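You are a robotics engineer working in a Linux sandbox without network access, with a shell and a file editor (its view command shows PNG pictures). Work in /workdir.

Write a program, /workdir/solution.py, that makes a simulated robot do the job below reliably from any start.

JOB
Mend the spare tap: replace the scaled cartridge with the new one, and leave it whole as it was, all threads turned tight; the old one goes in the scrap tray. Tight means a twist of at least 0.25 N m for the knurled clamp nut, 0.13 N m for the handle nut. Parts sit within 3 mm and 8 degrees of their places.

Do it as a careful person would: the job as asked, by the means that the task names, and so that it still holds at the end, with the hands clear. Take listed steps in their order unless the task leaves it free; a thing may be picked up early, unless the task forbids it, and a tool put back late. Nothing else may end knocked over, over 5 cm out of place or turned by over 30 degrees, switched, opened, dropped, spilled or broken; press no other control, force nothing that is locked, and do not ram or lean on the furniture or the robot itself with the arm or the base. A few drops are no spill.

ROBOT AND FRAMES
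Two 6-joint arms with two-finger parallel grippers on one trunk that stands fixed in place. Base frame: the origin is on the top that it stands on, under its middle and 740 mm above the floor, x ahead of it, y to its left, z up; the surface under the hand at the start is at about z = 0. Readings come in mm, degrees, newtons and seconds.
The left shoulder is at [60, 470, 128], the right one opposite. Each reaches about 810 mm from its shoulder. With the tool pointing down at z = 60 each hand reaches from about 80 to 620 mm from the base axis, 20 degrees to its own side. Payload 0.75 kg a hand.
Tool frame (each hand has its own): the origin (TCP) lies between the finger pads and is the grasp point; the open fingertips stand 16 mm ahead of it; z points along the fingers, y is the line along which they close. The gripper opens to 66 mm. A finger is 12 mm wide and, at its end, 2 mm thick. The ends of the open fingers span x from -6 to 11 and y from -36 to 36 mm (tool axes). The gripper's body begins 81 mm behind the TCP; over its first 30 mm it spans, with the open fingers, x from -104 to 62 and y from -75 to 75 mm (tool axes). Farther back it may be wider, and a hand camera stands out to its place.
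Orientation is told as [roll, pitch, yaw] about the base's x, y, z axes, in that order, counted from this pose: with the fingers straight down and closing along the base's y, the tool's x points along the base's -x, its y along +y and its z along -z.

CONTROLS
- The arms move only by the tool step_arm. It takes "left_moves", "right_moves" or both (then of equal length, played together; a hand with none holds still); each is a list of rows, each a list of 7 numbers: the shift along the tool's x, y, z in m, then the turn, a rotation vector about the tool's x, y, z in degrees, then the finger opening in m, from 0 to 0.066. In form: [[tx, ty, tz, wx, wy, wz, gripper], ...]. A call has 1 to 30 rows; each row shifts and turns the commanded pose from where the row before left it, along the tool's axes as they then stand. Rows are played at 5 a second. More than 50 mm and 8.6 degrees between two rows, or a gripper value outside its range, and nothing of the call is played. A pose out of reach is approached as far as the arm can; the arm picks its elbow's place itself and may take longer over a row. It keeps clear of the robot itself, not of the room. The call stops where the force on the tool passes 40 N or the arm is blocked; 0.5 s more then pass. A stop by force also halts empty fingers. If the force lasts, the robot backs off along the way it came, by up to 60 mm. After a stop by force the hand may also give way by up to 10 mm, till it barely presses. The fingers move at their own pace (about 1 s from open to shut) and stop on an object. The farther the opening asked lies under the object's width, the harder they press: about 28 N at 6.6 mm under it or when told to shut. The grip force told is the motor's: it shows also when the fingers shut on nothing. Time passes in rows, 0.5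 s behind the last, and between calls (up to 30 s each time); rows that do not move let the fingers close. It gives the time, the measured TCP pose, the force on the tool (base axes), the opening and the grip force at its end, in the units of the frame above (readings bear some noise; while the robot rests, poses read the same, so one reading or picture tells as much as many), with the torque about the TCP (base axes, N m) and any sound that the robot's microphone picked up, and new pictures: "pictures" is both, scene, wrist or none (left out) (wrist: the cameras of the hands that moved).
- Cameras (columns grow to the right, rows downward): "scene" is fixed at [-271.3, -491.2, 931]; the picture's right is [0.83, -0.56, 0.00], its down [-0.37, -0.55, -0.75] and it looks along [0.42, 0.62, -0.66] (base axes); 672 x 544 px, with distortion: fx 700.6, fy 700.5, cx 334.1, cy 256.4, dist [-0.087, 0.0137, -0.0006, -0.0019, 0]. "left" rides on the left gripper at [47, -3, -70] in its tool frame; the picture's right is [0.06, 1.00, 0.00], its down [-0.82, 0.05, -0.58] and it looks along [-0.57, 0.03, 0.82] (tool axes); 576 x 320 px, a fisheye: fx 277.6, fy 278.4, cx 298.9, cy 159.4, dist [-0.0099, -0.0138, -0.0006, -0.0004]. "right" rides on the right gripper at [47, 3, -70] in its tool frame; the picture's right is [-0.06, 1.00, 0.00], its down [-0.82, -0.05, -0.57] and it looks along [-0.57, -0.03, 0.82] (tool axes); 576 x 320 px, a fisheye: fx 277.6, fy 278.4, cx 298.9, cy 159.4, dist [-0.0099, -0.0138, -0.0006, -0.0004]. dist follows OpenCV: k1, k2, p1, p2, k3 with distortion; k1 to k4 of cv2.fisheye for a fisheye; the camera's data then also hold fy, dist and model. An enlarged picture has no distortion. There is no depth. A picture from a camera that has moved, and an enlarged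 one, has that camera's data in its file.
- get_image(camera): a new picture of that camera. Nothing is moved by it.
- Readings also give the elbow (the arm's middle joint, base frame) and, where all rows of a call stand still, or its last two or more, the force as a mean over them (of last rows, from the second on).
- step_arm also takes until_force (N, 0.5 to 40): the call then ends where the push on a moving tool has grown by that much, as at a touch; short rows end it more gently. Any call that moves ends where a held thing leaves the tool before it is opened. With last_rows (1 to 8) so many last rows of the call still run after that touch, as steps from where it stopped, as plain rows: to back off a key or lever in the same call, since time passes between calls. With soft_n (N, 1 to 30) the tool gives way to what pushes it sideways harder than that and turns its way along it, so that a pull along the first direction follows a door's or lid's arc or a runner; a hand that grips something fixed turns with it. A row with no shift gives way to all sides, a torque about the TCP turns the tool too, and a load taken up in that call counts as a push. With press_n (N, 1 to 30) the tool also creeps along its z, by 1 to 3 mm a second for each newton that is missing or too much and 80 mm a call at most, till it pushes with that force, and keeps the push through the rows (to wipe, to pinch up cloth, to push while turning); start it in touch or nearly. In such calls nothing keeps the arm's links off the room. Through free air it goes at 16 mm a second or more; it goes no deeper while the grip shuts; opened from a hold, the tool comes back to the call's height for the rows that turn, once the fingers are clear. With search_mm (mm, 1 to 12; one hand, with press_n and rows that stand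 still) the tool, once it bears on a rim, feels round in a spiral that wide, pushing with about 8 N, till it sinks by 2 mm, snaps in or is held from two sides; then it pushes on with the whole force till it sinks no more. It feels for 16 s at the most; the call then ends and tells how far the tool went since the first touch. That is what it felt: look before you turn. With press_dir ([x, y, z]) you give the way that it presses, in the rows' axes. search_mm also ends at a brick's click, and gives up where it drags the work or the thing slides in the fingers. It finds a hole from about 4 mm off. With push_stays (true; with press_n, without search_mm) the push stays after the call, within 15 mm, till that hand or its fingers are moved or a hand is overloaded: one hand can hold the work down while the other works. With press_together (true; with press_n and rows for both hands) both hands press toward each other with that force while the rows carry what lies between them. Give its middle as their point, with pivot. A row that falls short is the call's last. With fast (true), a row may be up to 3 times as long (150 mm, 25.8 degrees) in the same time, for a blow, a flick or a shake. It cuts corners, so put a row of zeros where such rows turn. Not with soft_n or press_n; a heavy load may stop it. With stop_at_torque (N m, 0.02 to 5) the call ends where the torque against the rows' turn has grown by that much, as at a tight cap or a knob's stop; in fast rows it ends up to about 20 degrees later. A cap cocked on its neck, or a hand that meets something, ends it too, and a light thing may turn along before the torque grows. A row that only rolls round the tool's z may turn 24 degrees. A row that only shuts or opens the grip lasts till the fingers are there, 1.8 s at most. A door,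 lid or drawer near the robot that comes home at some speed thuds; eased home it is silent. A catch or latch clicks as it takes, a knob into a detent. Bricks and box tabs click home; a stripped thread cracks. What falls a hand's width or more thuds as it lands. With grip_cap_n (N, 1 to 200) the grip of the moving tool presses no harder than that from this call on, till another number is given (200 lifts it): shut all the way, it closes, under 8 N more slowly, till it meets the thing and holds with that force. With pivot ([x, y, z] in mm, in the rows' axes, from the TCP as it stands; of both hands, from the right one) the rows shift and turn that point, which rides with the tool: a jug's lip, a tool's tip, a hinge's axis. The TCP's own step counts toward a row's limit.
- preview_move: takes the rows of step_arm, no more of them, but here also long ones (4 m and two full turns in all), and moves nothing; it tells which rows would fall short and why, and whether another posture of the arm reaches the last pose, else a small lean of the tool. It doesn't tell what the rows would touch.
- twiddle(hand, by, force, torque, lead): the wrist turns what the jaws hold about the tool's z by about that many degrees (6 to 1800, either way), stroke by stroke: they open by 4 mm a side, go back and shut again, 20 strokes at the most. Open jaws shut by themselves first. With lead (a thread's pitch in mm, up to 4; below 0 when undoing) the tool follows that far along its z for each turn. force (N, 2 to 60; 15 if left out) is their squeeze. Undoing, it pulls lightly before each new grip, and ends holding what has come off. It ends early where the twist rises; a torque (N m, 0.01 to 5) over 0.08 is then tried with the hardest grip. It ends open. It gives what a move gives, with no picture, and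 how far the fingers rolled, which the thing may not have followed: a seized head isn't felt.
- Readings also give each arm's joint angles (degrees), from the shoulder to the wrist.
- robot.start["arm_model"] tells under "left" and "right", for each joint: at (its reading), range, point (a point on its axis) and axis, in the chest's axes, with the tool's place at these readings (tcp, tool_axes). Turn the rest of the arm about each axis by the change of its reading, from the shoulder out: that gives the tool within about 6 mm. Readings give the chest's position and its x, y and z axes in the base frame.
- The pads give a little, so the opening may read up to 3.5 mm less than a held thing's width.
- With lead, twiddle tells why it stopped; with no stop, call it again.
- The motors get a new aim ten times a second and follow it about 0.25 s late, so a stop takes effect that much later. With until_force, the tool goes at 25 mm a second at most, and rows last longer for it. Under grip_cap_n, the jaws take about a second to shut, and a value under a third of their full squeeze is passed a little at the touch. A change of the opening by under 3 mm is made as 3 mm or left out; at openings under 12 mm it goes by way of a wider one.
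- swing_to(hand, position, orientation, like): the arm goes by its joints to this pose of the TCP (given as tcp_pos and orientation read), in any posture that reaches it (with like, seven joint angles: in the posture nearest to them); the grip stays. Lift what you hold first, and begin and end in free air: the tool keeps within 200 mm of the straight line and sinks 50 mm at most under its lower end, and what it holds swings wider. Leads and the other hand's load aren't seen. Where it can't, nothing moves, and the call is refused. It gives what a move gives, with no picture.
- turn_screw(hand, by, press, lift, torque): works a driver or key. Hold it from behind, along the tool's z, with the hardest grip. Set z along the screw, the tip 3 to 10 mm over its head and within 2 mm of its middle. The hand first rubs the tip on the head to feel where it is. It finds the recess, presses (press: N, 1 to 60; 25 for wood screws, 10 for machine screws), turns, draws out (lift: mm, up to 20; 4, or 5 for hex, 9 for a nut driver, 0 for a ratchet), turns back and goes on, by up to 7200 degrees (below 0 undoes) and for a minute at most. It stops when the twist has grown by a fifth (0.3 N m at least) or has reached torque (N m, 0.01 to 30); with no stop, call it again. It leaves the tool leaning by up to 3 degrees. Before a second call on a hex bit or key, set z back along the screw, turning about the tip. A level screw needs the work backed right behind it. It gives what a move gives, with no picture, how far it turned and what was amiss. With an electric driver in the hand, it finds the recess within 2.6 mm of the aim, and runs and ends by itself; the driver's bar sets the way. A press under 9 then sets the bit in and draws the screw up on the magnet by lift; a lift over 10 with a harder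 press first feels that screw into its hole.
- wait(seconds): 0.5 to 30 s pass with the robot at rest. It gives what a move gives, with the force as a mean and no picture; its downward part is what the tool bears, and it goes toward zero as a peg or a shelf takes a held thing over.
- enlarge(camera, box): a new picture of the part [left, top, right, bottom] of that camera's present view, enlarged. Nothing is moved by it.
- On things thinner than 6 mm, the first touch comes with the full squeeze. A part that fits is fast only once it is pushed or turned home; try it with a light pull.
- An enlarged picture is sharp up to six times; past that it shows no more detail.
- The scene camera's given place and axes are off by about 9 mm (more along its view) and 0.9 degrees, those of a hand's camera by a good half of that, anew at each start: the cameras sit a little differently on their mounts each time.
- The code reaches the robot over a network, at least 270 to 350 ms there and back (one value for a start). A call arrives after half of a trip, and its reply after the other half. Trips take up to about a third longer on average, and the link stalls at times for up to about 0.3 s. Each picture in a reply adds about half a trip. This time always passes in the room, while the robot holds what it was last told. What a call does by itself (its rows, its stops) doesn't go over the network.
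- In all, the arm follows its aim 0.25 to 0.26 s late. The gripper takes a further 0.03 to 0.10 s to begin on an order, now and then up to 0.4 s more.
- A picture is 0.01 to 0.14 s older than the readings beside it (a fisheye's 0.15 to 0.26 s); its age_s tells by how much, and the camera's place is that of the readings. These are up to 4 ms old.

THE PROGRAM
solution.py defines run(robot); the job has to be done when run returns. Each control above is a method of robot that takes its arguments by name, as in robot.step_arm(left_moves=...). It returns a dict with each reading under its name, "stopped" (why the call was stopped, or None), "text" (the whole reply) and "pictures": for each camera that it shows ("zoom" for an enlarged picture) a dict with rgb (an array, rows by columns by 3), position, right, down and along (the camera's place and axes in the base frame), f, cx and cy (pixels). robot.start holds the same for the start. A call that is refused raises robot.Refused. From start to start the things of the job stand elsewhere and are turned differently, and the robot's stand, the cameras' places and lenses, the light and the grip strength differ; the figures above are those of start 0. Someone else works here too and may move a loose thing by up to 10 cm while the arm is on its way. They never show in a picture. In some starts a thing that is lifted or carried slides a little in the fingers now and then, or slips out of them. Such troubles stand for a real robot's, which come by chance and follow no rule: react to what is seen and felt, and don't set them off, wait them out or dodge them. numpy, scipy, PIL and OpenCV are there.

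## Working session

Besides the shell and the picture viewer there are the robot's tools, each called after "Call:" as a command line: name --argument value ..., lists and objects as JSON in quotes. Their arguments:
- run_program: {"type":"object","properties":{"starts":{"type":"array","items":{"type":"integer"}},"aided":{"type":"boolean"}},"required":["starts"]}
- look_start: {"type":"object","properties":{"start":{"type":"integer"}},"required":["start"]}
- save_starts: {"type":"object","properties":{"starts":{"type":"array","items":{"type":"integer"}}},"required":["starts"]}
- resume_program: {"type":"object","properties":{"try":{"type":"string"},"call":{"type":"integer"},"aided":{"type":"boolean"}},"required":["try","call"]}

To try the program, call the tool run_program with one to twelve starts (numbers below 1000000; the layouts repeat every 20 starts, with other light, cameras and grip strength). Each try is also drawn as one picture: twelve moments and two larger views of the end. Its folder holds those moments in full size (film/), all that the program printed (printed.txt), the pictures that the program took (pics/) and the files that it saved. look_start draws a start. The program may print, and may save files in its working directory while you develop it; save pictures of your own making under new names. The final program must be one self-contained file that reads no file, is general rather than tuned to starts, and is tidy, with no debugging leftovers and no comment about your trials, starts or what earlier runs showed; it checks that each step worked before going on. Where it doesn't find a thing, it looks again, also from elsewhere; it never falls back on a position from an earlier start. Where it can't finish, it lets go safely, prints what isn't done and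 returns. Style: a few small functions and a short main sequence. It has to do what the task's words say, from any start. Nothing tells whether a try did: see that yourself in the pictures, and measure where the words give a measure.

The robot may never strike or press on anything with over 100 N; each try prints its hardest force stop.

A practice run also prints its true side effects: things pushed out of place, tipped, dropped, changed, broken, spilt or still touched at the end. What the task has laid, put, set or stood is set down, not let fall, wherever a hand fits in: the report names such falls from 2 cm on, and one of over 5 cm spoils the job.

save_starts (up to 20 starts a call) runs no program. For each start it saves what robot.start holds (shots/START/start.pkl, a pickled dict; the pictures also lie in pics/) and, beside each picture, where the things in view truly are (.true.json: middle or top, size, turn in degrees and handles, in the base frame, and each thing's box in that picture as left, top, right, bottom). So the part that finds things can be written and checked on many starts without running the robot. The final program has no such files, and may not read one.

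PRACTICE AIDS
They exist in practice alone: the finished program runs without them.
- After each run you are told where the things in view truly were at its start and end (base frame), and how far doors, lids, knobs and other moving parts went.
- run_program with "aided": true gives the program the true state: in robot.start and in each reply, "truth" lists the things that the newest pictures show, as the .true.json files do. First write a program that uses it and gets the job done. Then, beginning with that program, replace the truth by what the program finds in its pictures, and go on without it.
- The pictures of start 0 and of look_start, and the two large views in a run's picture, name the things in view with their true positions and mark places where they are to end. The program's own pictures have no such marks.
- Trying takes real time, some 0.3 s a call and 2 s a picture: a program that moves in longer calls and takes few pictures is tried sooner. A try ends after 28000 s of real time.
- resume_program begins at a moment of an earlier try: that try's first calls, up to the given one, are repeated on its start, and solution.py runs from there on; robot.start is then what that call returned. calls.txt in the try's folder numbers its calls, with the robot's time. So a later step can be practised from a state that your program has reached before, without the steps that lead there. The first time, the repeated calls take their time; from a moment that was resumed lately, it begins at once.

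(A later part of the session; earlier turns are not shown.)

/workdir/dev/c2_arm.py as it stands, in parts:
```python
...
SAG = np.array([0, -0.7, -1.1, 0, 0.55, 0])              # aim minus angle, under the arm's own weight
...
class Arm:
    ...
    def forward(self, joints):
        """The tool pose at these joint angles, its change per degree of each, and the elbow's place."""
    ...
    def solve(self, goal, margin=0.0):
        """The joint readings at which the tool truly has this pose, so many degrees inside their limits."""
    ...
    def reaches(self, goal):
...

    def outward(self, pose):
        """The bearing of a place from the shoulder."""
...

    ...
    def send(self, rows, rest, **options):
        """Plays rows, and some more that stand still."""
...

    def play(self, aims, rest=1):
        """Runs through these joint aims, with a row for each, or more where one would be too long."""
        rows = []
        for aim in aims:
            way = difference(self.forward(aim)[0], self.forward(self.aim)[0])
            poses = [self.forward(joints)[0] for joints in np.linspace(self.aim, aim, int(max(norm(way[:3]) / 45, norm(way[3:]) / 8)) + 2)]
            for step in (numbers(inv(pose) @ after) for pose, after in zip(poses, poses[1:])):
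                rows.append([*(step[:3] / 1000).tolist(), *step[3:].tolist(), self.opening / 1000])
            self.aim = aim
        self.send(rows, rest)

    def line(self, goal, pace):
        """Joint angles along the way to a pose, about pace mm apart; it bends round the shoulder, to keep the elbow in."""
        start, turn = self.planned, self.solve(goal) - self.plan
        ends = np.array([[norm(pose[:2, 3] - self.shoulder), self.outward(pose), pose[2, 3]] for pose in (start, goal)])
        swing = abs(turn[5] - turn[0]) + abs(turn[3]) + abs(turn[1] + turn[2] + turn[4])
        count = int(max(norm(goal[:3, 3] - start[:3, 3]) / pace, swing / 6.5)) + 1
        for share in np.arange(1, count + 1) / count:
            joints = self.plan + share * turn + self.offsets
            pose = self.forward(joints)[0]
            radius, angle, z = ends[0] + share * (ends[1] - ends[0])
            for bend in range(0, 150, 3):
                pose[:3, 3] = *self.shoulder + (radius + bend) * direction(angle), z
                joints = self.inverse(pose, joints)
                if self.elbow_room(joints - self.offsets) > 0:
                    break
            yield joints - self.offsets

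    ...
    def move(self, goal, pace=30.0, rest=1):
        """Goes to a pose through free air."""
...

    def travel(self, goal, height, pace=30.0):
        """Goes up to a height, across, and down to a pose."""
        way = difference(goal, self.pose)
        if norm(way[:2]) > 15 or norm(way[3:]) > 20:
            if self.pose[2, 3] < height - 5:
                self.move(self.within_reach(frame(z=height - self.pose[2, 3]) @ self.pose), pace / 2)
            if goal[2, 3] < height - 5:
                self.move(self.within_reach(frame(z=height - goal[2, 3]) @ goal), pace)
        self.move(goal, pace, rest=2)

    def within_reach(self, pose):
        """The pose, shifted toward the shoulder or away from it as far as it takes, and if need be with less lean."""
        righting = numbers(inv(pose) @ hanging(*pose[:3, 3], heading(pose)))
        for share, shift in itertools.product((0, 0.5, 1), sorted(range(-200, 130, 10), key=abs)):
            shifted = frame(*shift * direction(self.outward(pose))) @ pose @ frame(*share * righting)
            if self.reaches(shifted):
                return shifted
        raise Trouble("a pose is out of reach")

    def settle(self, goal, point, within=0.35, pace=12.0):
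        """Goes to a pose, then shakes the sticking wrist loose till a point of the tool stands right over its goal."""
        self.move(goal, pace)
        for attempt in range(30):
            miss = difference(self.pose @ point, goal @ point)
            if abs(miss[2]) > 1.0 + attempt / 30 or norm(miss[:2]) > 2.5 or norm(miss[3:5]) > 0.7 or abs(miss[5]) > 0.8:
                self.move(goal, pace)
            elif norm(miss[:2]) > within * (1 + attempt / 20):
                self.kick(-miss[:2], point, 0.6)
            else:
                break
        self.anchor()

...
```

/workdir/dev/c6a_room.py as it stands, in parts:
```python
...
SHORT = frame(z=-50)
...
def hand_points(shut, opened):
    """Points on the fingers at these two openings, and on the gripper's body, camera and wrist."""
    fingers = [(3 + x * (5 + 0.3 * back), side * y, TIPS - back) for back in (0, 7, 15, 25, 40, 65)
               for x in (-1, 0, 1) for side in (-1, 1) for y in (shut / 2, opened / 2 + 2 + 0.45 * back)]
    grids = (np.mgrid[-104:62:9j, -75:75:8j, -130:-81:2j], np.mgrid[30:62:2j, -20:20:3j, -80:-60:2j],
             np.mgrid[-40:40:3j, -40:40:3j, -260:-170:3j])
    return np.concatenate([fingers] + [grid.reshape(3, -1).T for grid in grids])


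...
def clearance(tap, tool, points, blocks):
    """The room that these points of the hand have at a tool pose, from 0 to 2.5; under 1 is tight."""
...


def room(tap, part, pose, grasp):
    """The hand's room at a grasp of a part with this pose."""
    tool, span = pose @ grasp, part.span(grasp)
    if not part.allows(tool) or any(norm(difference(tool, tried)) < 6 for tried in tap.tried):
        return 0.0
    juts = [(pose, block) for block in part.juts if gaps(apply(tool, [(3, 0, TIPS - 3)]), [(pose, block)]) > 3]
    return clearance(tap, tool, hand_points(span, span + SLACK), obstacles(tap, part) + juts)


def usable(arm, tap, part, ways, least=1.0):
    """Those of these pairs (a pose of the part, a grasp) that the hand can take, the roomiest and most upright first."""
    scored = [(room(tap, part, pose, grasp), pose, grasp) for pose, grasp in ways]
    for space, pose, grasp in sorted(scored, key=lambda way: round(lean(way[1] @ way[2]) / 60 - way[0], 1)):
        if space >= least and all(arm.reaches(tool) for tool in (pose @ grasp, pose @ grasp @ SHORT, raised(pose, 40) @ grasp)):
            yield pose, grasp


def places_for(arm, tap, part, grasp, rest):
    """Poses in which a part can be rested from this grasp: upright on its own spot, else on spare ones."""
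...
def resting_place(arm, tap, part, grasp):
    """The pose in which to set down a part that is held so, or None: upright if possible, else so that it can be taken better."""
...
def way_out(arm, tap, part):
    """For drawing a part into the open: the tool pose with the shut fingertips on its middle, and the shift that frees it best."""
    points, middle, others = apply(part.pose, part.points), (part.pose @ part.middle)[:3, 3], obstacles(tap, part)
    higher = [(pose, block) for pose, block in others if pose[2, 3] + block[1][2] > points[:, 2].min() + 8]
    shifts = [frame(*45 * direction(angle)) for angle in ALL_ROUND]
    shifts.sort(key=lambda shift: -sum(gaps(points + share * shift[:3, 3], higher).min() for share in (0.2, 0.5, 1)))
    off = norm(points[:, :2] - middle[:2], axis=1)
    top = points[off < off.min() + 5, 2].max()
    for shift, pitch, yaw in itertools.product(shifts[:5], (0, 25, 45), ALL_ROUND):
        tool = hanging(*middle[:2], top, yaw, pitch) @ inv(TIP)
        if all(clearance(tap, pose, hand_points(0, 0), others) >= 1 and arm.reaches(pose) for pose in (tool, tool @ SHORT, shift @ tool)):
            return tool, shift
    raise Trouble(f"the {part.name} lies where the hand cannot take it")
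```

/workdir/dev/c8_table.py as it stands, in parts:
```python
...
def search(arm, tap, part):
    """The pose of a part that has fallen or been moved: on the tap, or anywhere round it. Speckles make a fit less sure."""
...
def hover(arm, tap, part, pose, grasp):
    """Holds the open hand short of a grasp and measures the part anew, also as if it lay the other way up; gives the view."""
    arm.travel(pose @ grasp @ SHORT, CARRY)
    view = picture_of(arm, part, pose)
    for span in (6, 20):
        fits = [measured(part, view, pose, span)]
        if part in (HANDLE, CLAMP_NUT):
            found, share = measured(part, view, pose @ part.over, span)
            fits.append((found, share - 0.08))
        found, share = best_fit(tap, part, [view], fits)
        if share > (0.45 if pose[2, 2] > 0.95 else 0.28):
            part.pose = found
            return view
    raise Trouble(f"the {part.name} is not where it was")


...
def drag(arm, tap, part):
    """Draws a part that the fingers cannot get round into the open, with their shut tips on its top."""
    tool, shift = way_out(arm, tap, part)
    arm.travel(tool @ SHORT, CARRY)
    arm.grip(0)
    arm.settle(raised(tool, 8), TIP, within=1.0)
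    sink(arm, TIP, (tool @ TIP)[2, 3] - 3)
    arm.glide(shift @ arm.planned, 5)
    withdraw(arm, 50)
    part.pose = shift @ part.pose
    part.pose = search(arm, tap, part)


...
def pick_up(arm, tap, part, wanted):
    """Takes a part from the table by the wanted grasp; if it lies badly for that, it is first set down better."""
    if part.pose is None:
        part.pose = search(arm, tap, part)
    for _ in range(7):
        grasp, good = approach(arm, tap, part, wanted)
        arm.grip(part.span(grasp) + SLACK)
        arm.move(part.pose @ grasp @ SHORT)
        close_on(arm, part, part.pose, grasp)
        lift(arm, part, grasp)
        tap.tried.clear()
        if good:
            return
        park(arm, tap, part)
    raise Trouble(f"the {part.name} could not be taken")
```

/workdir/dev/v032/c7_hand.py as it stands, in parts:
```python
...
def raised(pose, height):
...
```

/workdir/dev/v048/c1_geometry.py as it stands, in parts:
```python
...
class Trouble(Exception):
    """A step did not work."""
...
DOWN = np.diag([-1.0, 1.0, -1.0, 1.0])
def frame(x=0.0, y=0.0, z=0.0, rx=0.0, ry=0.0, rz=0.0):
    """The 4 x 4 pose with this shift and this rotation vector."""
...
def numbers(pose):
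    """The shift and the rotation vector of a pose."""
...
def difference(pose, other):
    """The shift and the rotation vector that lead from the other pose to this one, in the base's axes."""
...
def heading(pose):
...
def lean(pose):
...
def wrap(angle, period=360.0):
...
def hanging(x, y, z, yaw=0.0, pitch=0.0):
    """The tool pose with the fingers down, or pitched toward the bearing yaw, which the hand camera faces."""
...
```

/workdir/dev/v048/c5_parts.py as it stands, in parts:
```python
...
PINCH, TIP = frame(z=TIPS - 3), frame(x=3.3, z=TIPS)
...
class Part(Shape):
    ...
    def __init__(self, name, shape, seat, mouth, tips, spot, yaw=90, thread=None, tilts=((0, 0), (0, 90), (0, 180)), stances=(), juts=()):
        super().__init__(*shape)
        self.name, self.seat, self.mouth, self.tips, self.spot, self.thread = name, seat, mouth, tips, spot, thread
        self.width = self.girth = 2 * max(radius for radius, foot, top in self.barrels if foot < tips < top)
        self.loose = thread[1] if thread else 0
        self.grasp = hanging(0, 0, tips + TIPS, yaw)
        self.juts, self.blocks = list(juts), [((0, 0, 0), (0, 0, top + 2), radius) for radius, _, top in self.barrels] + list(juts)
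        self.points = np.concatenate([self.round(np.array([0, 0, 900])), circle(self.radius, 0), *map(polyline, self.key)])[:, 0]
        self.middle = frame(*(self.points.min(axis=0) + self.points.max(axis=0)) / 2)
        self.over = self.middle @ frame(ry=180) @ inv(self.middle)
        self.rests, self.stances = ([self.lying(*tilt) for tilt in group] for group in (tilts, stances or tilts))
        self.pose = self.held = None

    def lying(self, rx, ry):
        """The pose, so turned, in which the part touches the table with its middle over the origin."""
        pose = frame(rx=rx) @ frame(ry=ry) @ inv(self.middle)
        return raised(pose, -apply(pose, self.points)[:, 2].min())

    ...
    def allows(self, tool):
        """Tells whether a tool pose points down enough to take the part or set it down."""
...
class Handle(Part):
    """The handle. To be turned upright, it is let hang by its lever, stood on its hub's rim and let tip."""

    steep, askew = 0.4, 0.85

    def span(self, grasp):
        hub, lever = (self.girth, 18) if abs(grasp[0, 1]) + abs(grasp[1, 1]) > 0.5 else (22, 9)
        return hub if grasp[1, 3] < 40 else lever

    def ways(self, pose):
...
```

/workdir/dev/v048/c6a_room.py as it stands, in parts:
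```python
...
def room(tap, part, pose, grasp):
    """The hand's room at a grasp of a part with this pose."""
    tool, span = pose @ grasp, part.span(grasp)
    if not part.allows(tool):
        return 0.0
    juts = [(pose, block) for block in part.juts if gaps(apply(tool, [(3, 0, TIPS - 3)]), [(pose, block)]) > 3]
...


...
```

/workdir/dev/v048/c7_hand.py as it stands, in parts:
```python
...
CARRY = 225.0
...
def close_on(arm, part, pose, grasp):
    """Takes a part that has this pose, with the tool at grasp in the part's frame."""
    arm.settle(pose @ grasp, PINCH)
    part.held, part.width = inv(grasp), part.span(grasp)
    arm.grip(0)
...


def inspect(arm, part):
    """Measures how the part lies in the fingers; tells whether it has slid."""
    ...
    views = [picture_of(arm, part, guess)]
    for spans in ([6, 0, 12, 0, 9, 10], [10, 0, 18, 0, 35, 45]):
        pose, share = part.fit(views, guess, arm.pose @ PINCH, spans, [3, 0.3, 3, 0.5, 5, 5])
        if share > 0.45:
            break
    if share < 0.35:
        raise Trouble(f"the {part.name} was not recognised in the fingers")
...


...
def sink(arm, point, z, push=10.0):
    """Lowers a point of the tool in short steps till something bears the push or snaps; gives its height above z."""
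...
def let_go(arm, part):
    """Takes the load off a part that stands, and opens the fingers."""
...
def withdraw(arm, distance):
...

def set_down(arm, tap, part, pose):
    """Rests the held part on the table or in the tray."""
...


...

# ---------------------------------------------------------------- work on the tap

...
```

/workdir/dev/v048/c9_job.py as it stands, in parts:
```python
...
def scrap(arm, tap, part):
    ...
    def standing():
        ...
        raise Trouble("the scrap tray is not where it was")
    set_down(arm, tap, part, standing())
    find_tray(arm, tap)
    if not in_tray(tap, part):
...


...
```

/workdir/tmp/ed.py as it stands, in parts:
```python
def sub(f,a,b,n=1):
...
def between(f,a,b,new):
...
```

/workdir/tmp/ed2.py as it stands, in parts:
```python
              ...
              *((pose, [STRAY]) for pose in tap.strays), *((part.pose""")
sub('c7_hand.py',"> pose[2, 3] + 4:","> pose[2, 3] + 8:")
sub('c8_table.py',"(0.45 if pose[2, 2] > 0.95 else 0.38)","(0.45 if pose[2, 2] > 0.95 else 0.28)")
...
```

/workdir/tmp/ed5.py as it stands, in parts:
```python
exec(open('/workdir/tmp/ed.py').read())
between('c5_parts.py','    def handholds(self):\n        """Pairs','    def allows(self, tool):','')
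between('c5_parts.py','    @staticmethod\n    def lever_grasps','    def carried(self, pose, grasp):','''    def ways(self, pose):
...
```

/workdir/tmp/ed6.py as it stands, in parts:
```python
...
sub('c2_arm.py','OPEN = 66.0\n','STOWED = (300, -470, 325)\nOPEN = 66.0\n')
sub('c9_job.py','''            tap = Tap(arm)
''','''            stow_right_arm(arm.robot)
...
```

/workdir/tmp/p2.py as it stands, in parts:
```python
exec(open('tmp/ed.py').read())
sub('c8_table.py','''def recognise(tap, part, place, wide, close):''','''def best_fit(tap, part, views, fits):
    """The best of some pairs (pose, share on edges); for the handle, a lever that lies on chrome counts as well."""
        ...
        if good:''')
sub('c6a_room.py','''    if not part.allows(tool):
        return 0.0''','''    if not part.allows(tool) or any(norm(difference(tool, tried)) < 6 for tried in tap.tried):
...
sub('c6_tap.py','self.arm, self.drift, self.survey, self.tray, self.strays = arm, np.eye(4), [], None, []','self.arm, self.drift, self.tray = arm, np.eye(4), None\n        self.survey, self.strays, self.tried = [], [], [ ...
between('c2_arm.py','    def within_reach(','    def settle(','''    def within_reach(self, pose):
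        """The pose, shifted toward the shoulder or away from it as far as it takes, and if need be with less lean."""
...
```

```bash
cd /workdir; cat > tmp/p3.py <<'E'
exec(open('tmp/ed.py').read())
sub('c8_table.py','    for span in (6, 20):\n','    for span, enough in ((6, 0.45), (20, 0.29)):\n')
sub('c8_table.py','if share > (0.45 if pose[2, 2] > 0.95 else 0.28):','if share > enough:')
sub('c8_table.py','''        tap.tried.clear()
        if good:
            return
''','''        if good:
            return tap.tried.clear()
''')
sub('c8_table.py','''    tool, shift = way_out(arm, tap, part)
''','''    tool, shift = way_out(arm, tap, part)
    tap.tried.append(tool)
''')
sub('c8_table.py','''    arm.settle(raised(tool, 8), TIP, within=1.0)''','''    arm.settle(raised(tool, 8), TIP, within=1.0, pace=7)''')
# room
sub('c6a_room.py','''    if not part.allows(tool) or any(norm(difference(tool, tried)) < 6 for tried in tap.tried):
        return 0.0''','''    if not part.allows(tool):
        return 0.0''')
sub('c6a_room.py','''def usable(arm''','''def open_to(arm, tap, tool):
    """Tells whether the arm can come to a tool pose and leave it upward, and has not been there in vain."""
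    untried = all(norm(difference(tool, tried)) > 9 for tried in tap.tried)
    return untried and all(arm.reaches(pose) for pose in (tool, tool @ SHORT, raised(tool, 40))) and arm.clears_base(tool @ SHORT, tool)


def usable(arm''')
sub('c6a_room.py','''if space >= least and all(arm.reaches(tool) for tool in (pose @ grasp, pose @ grasp @ SHORT, raised(pose, 40) @ grasp)):''','''if space >= least and open_to(arm, tap, pose @ grasp):''')
sub('c6a_room.py','''        if all(clearance(tap, pose, hand_points(0, 0), others) >= 1 and arm.reaches(pose) for pose in (tool, tool @ SHORT, shift @ tool)):''','''        if all(clearance(tap, pose, hand_points(0, 0), others) >= 1 and open_to(arm, tap, pose) for pose in (tool, shift @ tool)):''')
sub('c6a_room.py','np.mgrid[-104:62:9j, -75:75:8j, -130:-81:2j]','np.mgrid[-104:62:9j, -75:75:8j, -161:-81:3j]')
sub('c6a_room.py','np.mgrid[-40:40:3j, -40:40:3j, -260:-170:3j]','np.mgrid[-40:40:3j, -40:40:3j, -290:-200:3j]')
# arm
between('c2_arm.py','    def play(','    def line(','''    def row(self, joints, after):
        step = numbers(inv(self.forward(joints)[0]) @ self.forward(after)[0])
        return [*(step[:3] / 1000).tolist(), *step[3:].tolist(), self.opening / 1000]

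    def play(self, aims, rest=1):
        """Runs through these joint aims, with a row for each, or more where one would be too long."""
        rows = []
        for aim in aims:
            way = difference(self.forward(aim)[0], self.forward(self.aim)[0])
            stages = np.linspace(self.aim, aim, int(max(norm(way[:3]) / 45, norm(way[3:]) / 8)) + 2)
            rows += map(self.row, stages, stages[1:])
            self.aim = aim
        self.send(rows, rest)

    def clears_base(self, first, last):
        """Asks the robot whether it lets the hand come as near to its own body as these poses are."""
        if norm(last[:2, 3] - self.shoulder) > 280:
            return True
        stages = [*np.linspace(self.aim, self.solve(first) + SAG, 12), self.solve(last) + SAG + [0, 0.8, 0.8, 0, 0, 0]]
        return "would meet" not in self.robot.preview_move(left_moves=list(map(self.row, stages, stages[1:])))["text"]

''')
sub('c2_arm.py','''        self.move(goal, pace, rest=2)

    def within''','''        self.move(goal, pace / 2 if goal[2, 3] < 150 else pace, rest=2)

    def within''')
sub('c2_arm.py','''and if need be with less lean."""
        righting = numbers(inv(pose) @ hanging(*pose[:3, 3], heading(pose)))''','''and if need be with the wrist eased."""
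        yaw = heading(pose) + np.clip(wrap(self.outward(pose) - heading(pose)), -10, 10)
        righting = numbers(inv(pose) @ hanging(*pose[:3, 3], yaw))''')
sub('c2_arm.py','''            if abs(miss[2]) > 1.0 + attempt''','''            if self.force[2] > 12 or norm(self.force[:2]) > 20:
                break
            if abs(miss[2]) > 1.0 + attempt''')
sub('c2_arm.py','''"""Goes to a pose, then shakes the sticking wrist loose till a point of the tool stands right over its goal."""''','''"""Goes to a pose, then shakes the sticking wrist loose till a point of the tool stands right over its goal, or touches."""''')
# parts
sub('c5_parts.py','steep, askew = 0.4, 0.85','steep, askew = 0.28, 0.85')
sub('c5_parts.py','''        self.rests, self.stances = ([self.lying(*tilt) for tilt in group] for group in (tilts, stances or tilts))''','''        self.rests, self.stances = ([self.lying(frame(rx=rx) @ frame(ry=ry)) for rx, ry in group] for group in (tilts, stances or tilts))''')
sub('c5_parts.py','''    def lying(self, rx, ry):
        """The pose, so turned, in which the part touches the table with its middle over the origin."""
        pose = frame(rx=rx) @ frame(ry=ry) @ inv(self.middle)
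''','''    def lying(self, turned):
        """The pose, turned like this one, in which the part touches the table with its middle over the origin."""
        pose = frame(*-(turned @ self.middle)[:3, 3]) @ turned
''')
# hand
sub('c7_hand.py','arm.settle(pose @ grasp, PINCH)','arm.settle(pose @ grasp, PINCH, pace=7)')
sub('c7_hand.py','''    for spans in ([6, 0, 12, 0, 9, 10], [10, 0, 18, 0, 35, 45]):
        pose, share = part.fit(views, guess, arm.pose @ PINCH, spans, [3, 0.3, 3, 0.5, 5, 5])
        if share > 0.45:
            break
''','''    pose, share = None, 0
    for spans in ([6, 0, 12, 0, 9, 10], [10, 0, 18, 0, 35, 45]):
        if share <= 0.45:
            fit = part.fit(views, guess, arm.pose @ PINCH, spans, [3, 0.3, 3, 0.5, 5, 5])
            pose, share = fit if fit[1] > share + 0.03 else (pose, share)
''')
between('c7_hand.py','def set_down(','# ---------------------------------------------------------------- work on the tap','''def hold_over(arm, part, pose):
    arm.travel(raised(pose, 40) @ inv(part.held), CARRY)
    inspect(arm, part)


def set_down(arm, tap, part, pose):
    """Rests the part, which is held over its place, on the table or in the tray."""
    arm.settle(raised(pose, 8) @ inv(part.held), part.held, within=1.5, pace=7)
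    if sink(arm, part.held, pose[2, 3]) > 2:
        inspect(arm, part)
    if (arm.pose @ part.held)[2, 3] > pose[2, 3] + 8:
        tap.strays.append(pose)
        raise Trouble(f"the {part.name} could not be set down")
    let_go(arm, part)
    withdraw(arm, 50)


def park(arm, tap, part):
    """Sets the held part down on a free spot: upright if the grasp allows it, at worst just as it hangs."""
    for _ in range(3):
        grasp = inv(part.held)
        pose = resting_place(arm, tap, part, grasp)
        if pose is None:
            pose = next(places_for(arm, tap, part, grasp, part.lying(DOWN @ part.held)), None)
        if pose is None:
            raise Trouble(f"there is no free spot for the {part.name}")
        hold_over(arm, part, pose)
        if norm(difference(inv(part.held), grasp)[3:]) < 8:
            break
    set_down(arm, tap, part, pose)
    if not any(np.isclose(pose[2, 2], rest[2, 2], atol=0.02) for rest in part.rests):
        part.pose = search(arm, tap, part)


''')
sub('c9_job.py','''    set_down(arm, tap, part, standing())
''','''    pose = standing()
    hold_over(arm, part, pose)
    set_down(arm, tap, part, pose)
''')
E
python3 tmp/p3.py; sed -i 's/^LAY=/a.clears_base=lambda f,l: norm(apply(l,[(0,0,-35),(-62,0,-108)])-[*a.shoulder,30],axis=1).min()>180\nLAY=/' tmp/b1.py; python3 tmp/b1.py | cut -c1-170; timeout 300 python3 tmp/b2.py HANDLE 30 1 | cut -c1-160
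```

```text
0 (-205,25,y-40)r2.5/j133 (-135,15,y-15)r2.5/j148 ['L25>(-125,-50,y0)s6', 'L25>(-125,-50,y45)s6', 'L25>(-125,-50,y60)s6'] 5.9s
1 (-205,25,y-40)r2.5/j133 (-135,15,y-15)r2.5/j150 ['L14>(-125,-50,y0)s5', 'L14>(-125,-50,y60)s5', 'L14>(-125,-50,y75)s4'] 6.4s
2 (-205,25,y-40)r2.5/j120 (-135,15,y-15)r2.5/j138 ['L0>(-125,-50,y0)s6'] 8.9s
3 (-205,25,y-40)r2.5/j133 (-135,15,y-15)r2.5/j150 ['ok'] 0.2s
4 (-205,25,y-40)r2.5/j133 (-135,15,y-15)r2.5/j150 ['L0>(-125,-50,y0)s5'] 8.2s
5 (-205,25,y-40)r2.5/j133 (-135,15,y-15)r2.5/j148 ['L0>(-125,-50,y0)s6', 'ok'] 1.9s
6 (-205,25,y-40)r2.5/j133 (-135,15,y-15)r2.5/j150 ['L0>(-125,-50,y0)s5'] 14.6s
7 (-205,25,y-40)r2.5/j123 (-135,15,y-15)r2.5/j142 ['ok'] 0.3s
8 (-205,25,y-40)r2.5/j133 (-135,15,y-15)r2.5/j148 ['ok'] 0.3s
9 (-205,25,y-40)r2.5/j120 (-135,15,y-15)r2.5/j138 ['ok'] 0.4s
10 (-205,25,y-40)r2.5/j120 (-135,15,y-15)r2.5/j138 ['ok'] 0.4s
11 (-205,25,y-40)r2.5/j123 (-135,15,y-15)r2.5/j142 ['L35>(-125,-50,y0)s6', 'L35>(-125,-50,y90)s6'] 25.3s
12 (-205,25,y-40)r1.7/j133 (-130,40,y105)r2.5/j-91 ['ok'] 0.3s
13 (-205,25,y-40)r2.5/j133 (-135,15,y-15)r2.5/j150 ['L0>(-125,-50,y0)s5'] 13.7s
14 (-205,25,y-40)r2.5/j133 (-135,15,y-15)r2.5/j148 ['L0>(-125,-50,y0)s6'] 11.0s
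15 (-205,25,y-40)r2.5/j133 (-135,15,y-15)r2.5/j150 ['ok'] 0.2s
16 (-205,25,y-40)r2.5/j133 (-135,15,y-15)r2.5/j148 ['L0>(-125,-50,y0)s6'] 10.3s
17 (-205,25,y-40)r2.5/j133 (-135,15,y-15)r2.5/j150 ['ok'] 0.2s
18 (-205,25,y-40)r2.5/j133 (-135,15,y-15)r2.5/j150 ['L15>(-125,-50,y0)s5', 'L15>(-125,-50,y105)s5', 'L15>(-125,-50,y90)s5'] 6.1s
19 (-205,25,y-40)r2.5/j133 (-135,15,y-15)r2.1/j150 ['L0>(-125,-50,y0)s5'] 7.4s
16 rest 1 slab (-53,-39,y163) L31h/58>32(-150,-20) take 1s
19 rest 0 slab (-63,-63,y94) L22/22>7(-205,25) take 1s
0 rest 3 slab (-62,104,y-7) L48/48>178(-150,-20) L1h/66>44(-150,-20) take 6s
14 rest 3      (-191,-14,y100) L26h/53>32(-150,-20) take 4s
14 rest 2      (-172,13,y-129) L6/6>90(-150,-20) L6h/59>32(-150,-20) take 3s
9 rest 3      (-159,-9,y-122) L1/1>178(-150,-20) L26h/53>32(-150,-20) take 6s
5 rest 0      (-25,-130,y-61) take 0s
6 rest 0 slab (14,-51,y135) L33/32>7(-205,25) take 1s
10 rest 0 slab (-61,84,y38) L7/7>7(-205,25) take 1s
1 rest 0 slab (-49,-55,y93) L32/32>7(-205,25) take 1s
1 rest 1 slab (-2,-83,y-149) L31!/31>90(-150,-20) L6h/59>32(-150,-20) take 8s
9 rest 3      (-162,-197,y161) L1h/66>44(-150,-20) take 2s
11 rest 1      (-120,-100,y102) L6h/59>32(-150,-20) take 1s
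6 rest 3      (-116,1,y28) L21/21>178(-150,-20) L1h/66>44(-150,-20) take 6s
18 rest 0      (-133,67,y106) take 0s
1 rest 3      (-27,-171,y-135) L1/1>178(-150,-20) L1h/66>44(-150,-20) take 7s
16 rest 2 slab (-59,-50,y142) L31/31>90(-150,-20) L6h/59>32(-150,-20) take 10s
15 rest 1      (-134,51,y75) L6h/59>32(-150,-20) take 4s
7 rest 1      (30,-91,y-70) DRAG-135/0 L31/31>90(-150,-20) L6h/59>32(-150,-20) take 8s
14 rest 2      (-164,13,y10) L6h/59>32(-150,-20) take 1s
17 rest 3      (-118,-24,y-169) L18/18>178(-150,-20) L1h/66>44(-150,-20) take 6s
9 rest 2 slab (-75,-17,y56) L31h/58>32(-150,-20) take 0s
13 rest 2 slab (-63,60,y99) L31h/58>32(-150,-20) take 1s
12 rest 2      (-131,-60,y-17) L31!/31>90(-130,40) L6h/59>32(-130,40) take 5s
4 rest 3      (-72,-162,y-22) L1/1>178(-150,-20) L1h/66>44(-150,-20) take 6s
17 rest 0      (-153,62,y34) take 0s
5 rest 1 slab (-20,-60,y78) L31!h/58>32(-150,-20) take 3s
13 rest 0      (-109,50,y33) DRAG180/0 take 3s
2 rest 0 slab (28,-36,y-30) L28/28>7(-205,25) take 1s
0 rest 2      (-113,35,y9) L6!h/59>32(-150,-20) take 2s
[((0, False, 'take'), 4), ((0, True, 'take'), 5), ((1, False, 'take'), 3), ((1, True, 'take'), 3), ((2, False, 'take'), 4), ((2, True, 'take'), 3), ((3, False, 
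```

```bash
cd /workdir; wc -l dev/c[0-9]*_*.py; cat dev/mk.sh; cat dev/e17.py; cat dev/e10.py
```

```text
  123 dev/c1_geometry.py
  257 dev/c2_arm.py
  160 dev/c3_edges.py
  134 dev/c4_slab.py
  142 dev/c5_parts.py
  104 dev/c6_tap.py
  118 dev/c6a_room.py
  223 dev/c7_hand.py
  335 dev/c8_table.py
  112 dev/c9_job.py
 1708 total
#!/bin/sh
cd /workdir; cat $(ls dev/c[0-9]*_*.py | LC_ALL=C sort) dev/dbg.py dev/tr.py dev/$1.py > solution.py
def main(robot):
    traces(); force_drops(robot,lambda *a:0,{})
    a=Arm(robot); tap=find_tap(a)
    rng=np.random.default_rng(int(abs(robot.start['left_tcp_pos'][0]*10+robot.start['left_tcp_pos'][2]*1000)))
    sd=set_down
    def set_down2(a,tap,part,pose):
        old,part.pose=part.pose,pose; believed(tap,part,'aim'); part.pose=old
        sd(a,tap,part,pose); rel_truth(a,tap,part,'set')
    globals()['set_down']=set_down2
    def fetch(a,tap,part):
        if tap.bears(part): take_off(a,tap,part,part.grasp)
        else: pick_up(a,tap,part,part.grasp)
    attempt(remove,a,tap,HANDLE_NUT); part=HANDLE; n0=robot.n
    for k in range(6):
        if not attempt(fetch,a,tap,part):
            print('RESULT',k,False); break
        print('RESULT',k,True,'n',robot.n)
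        if k==5 or robot.n>n0+420: park(a,tap,part); break
        s=rng.uniform(0,1); x,y=np.array(part.spot[:2])*s+rng.normal(0,12,2); pitch=rng.choice([-35,-20,25,40])
        a.travel(a.within_reach(tap.pose@hanging(x,y,CARRY,90-40*s,pitch)),CARRY); print('DROP at',round(x),round(y),pitch,'n',robot.n)
        release(a,part); a.grip(OPEN); robot.wait(seconds=4); rel_truth(a,tap,part,'fell'); keep_state(a,tap,'drop%s%d'%(part.name[0],k))
        try: part.pose=search(a,tap,part)
        except Trouble as e: print('Mishap',e)
    print('DONE')
def run(robot): dev_run(robot,main)
job=run
def main(robot):
    traces(); job(robot)
def run(robot): dev_run(robot,main)
```

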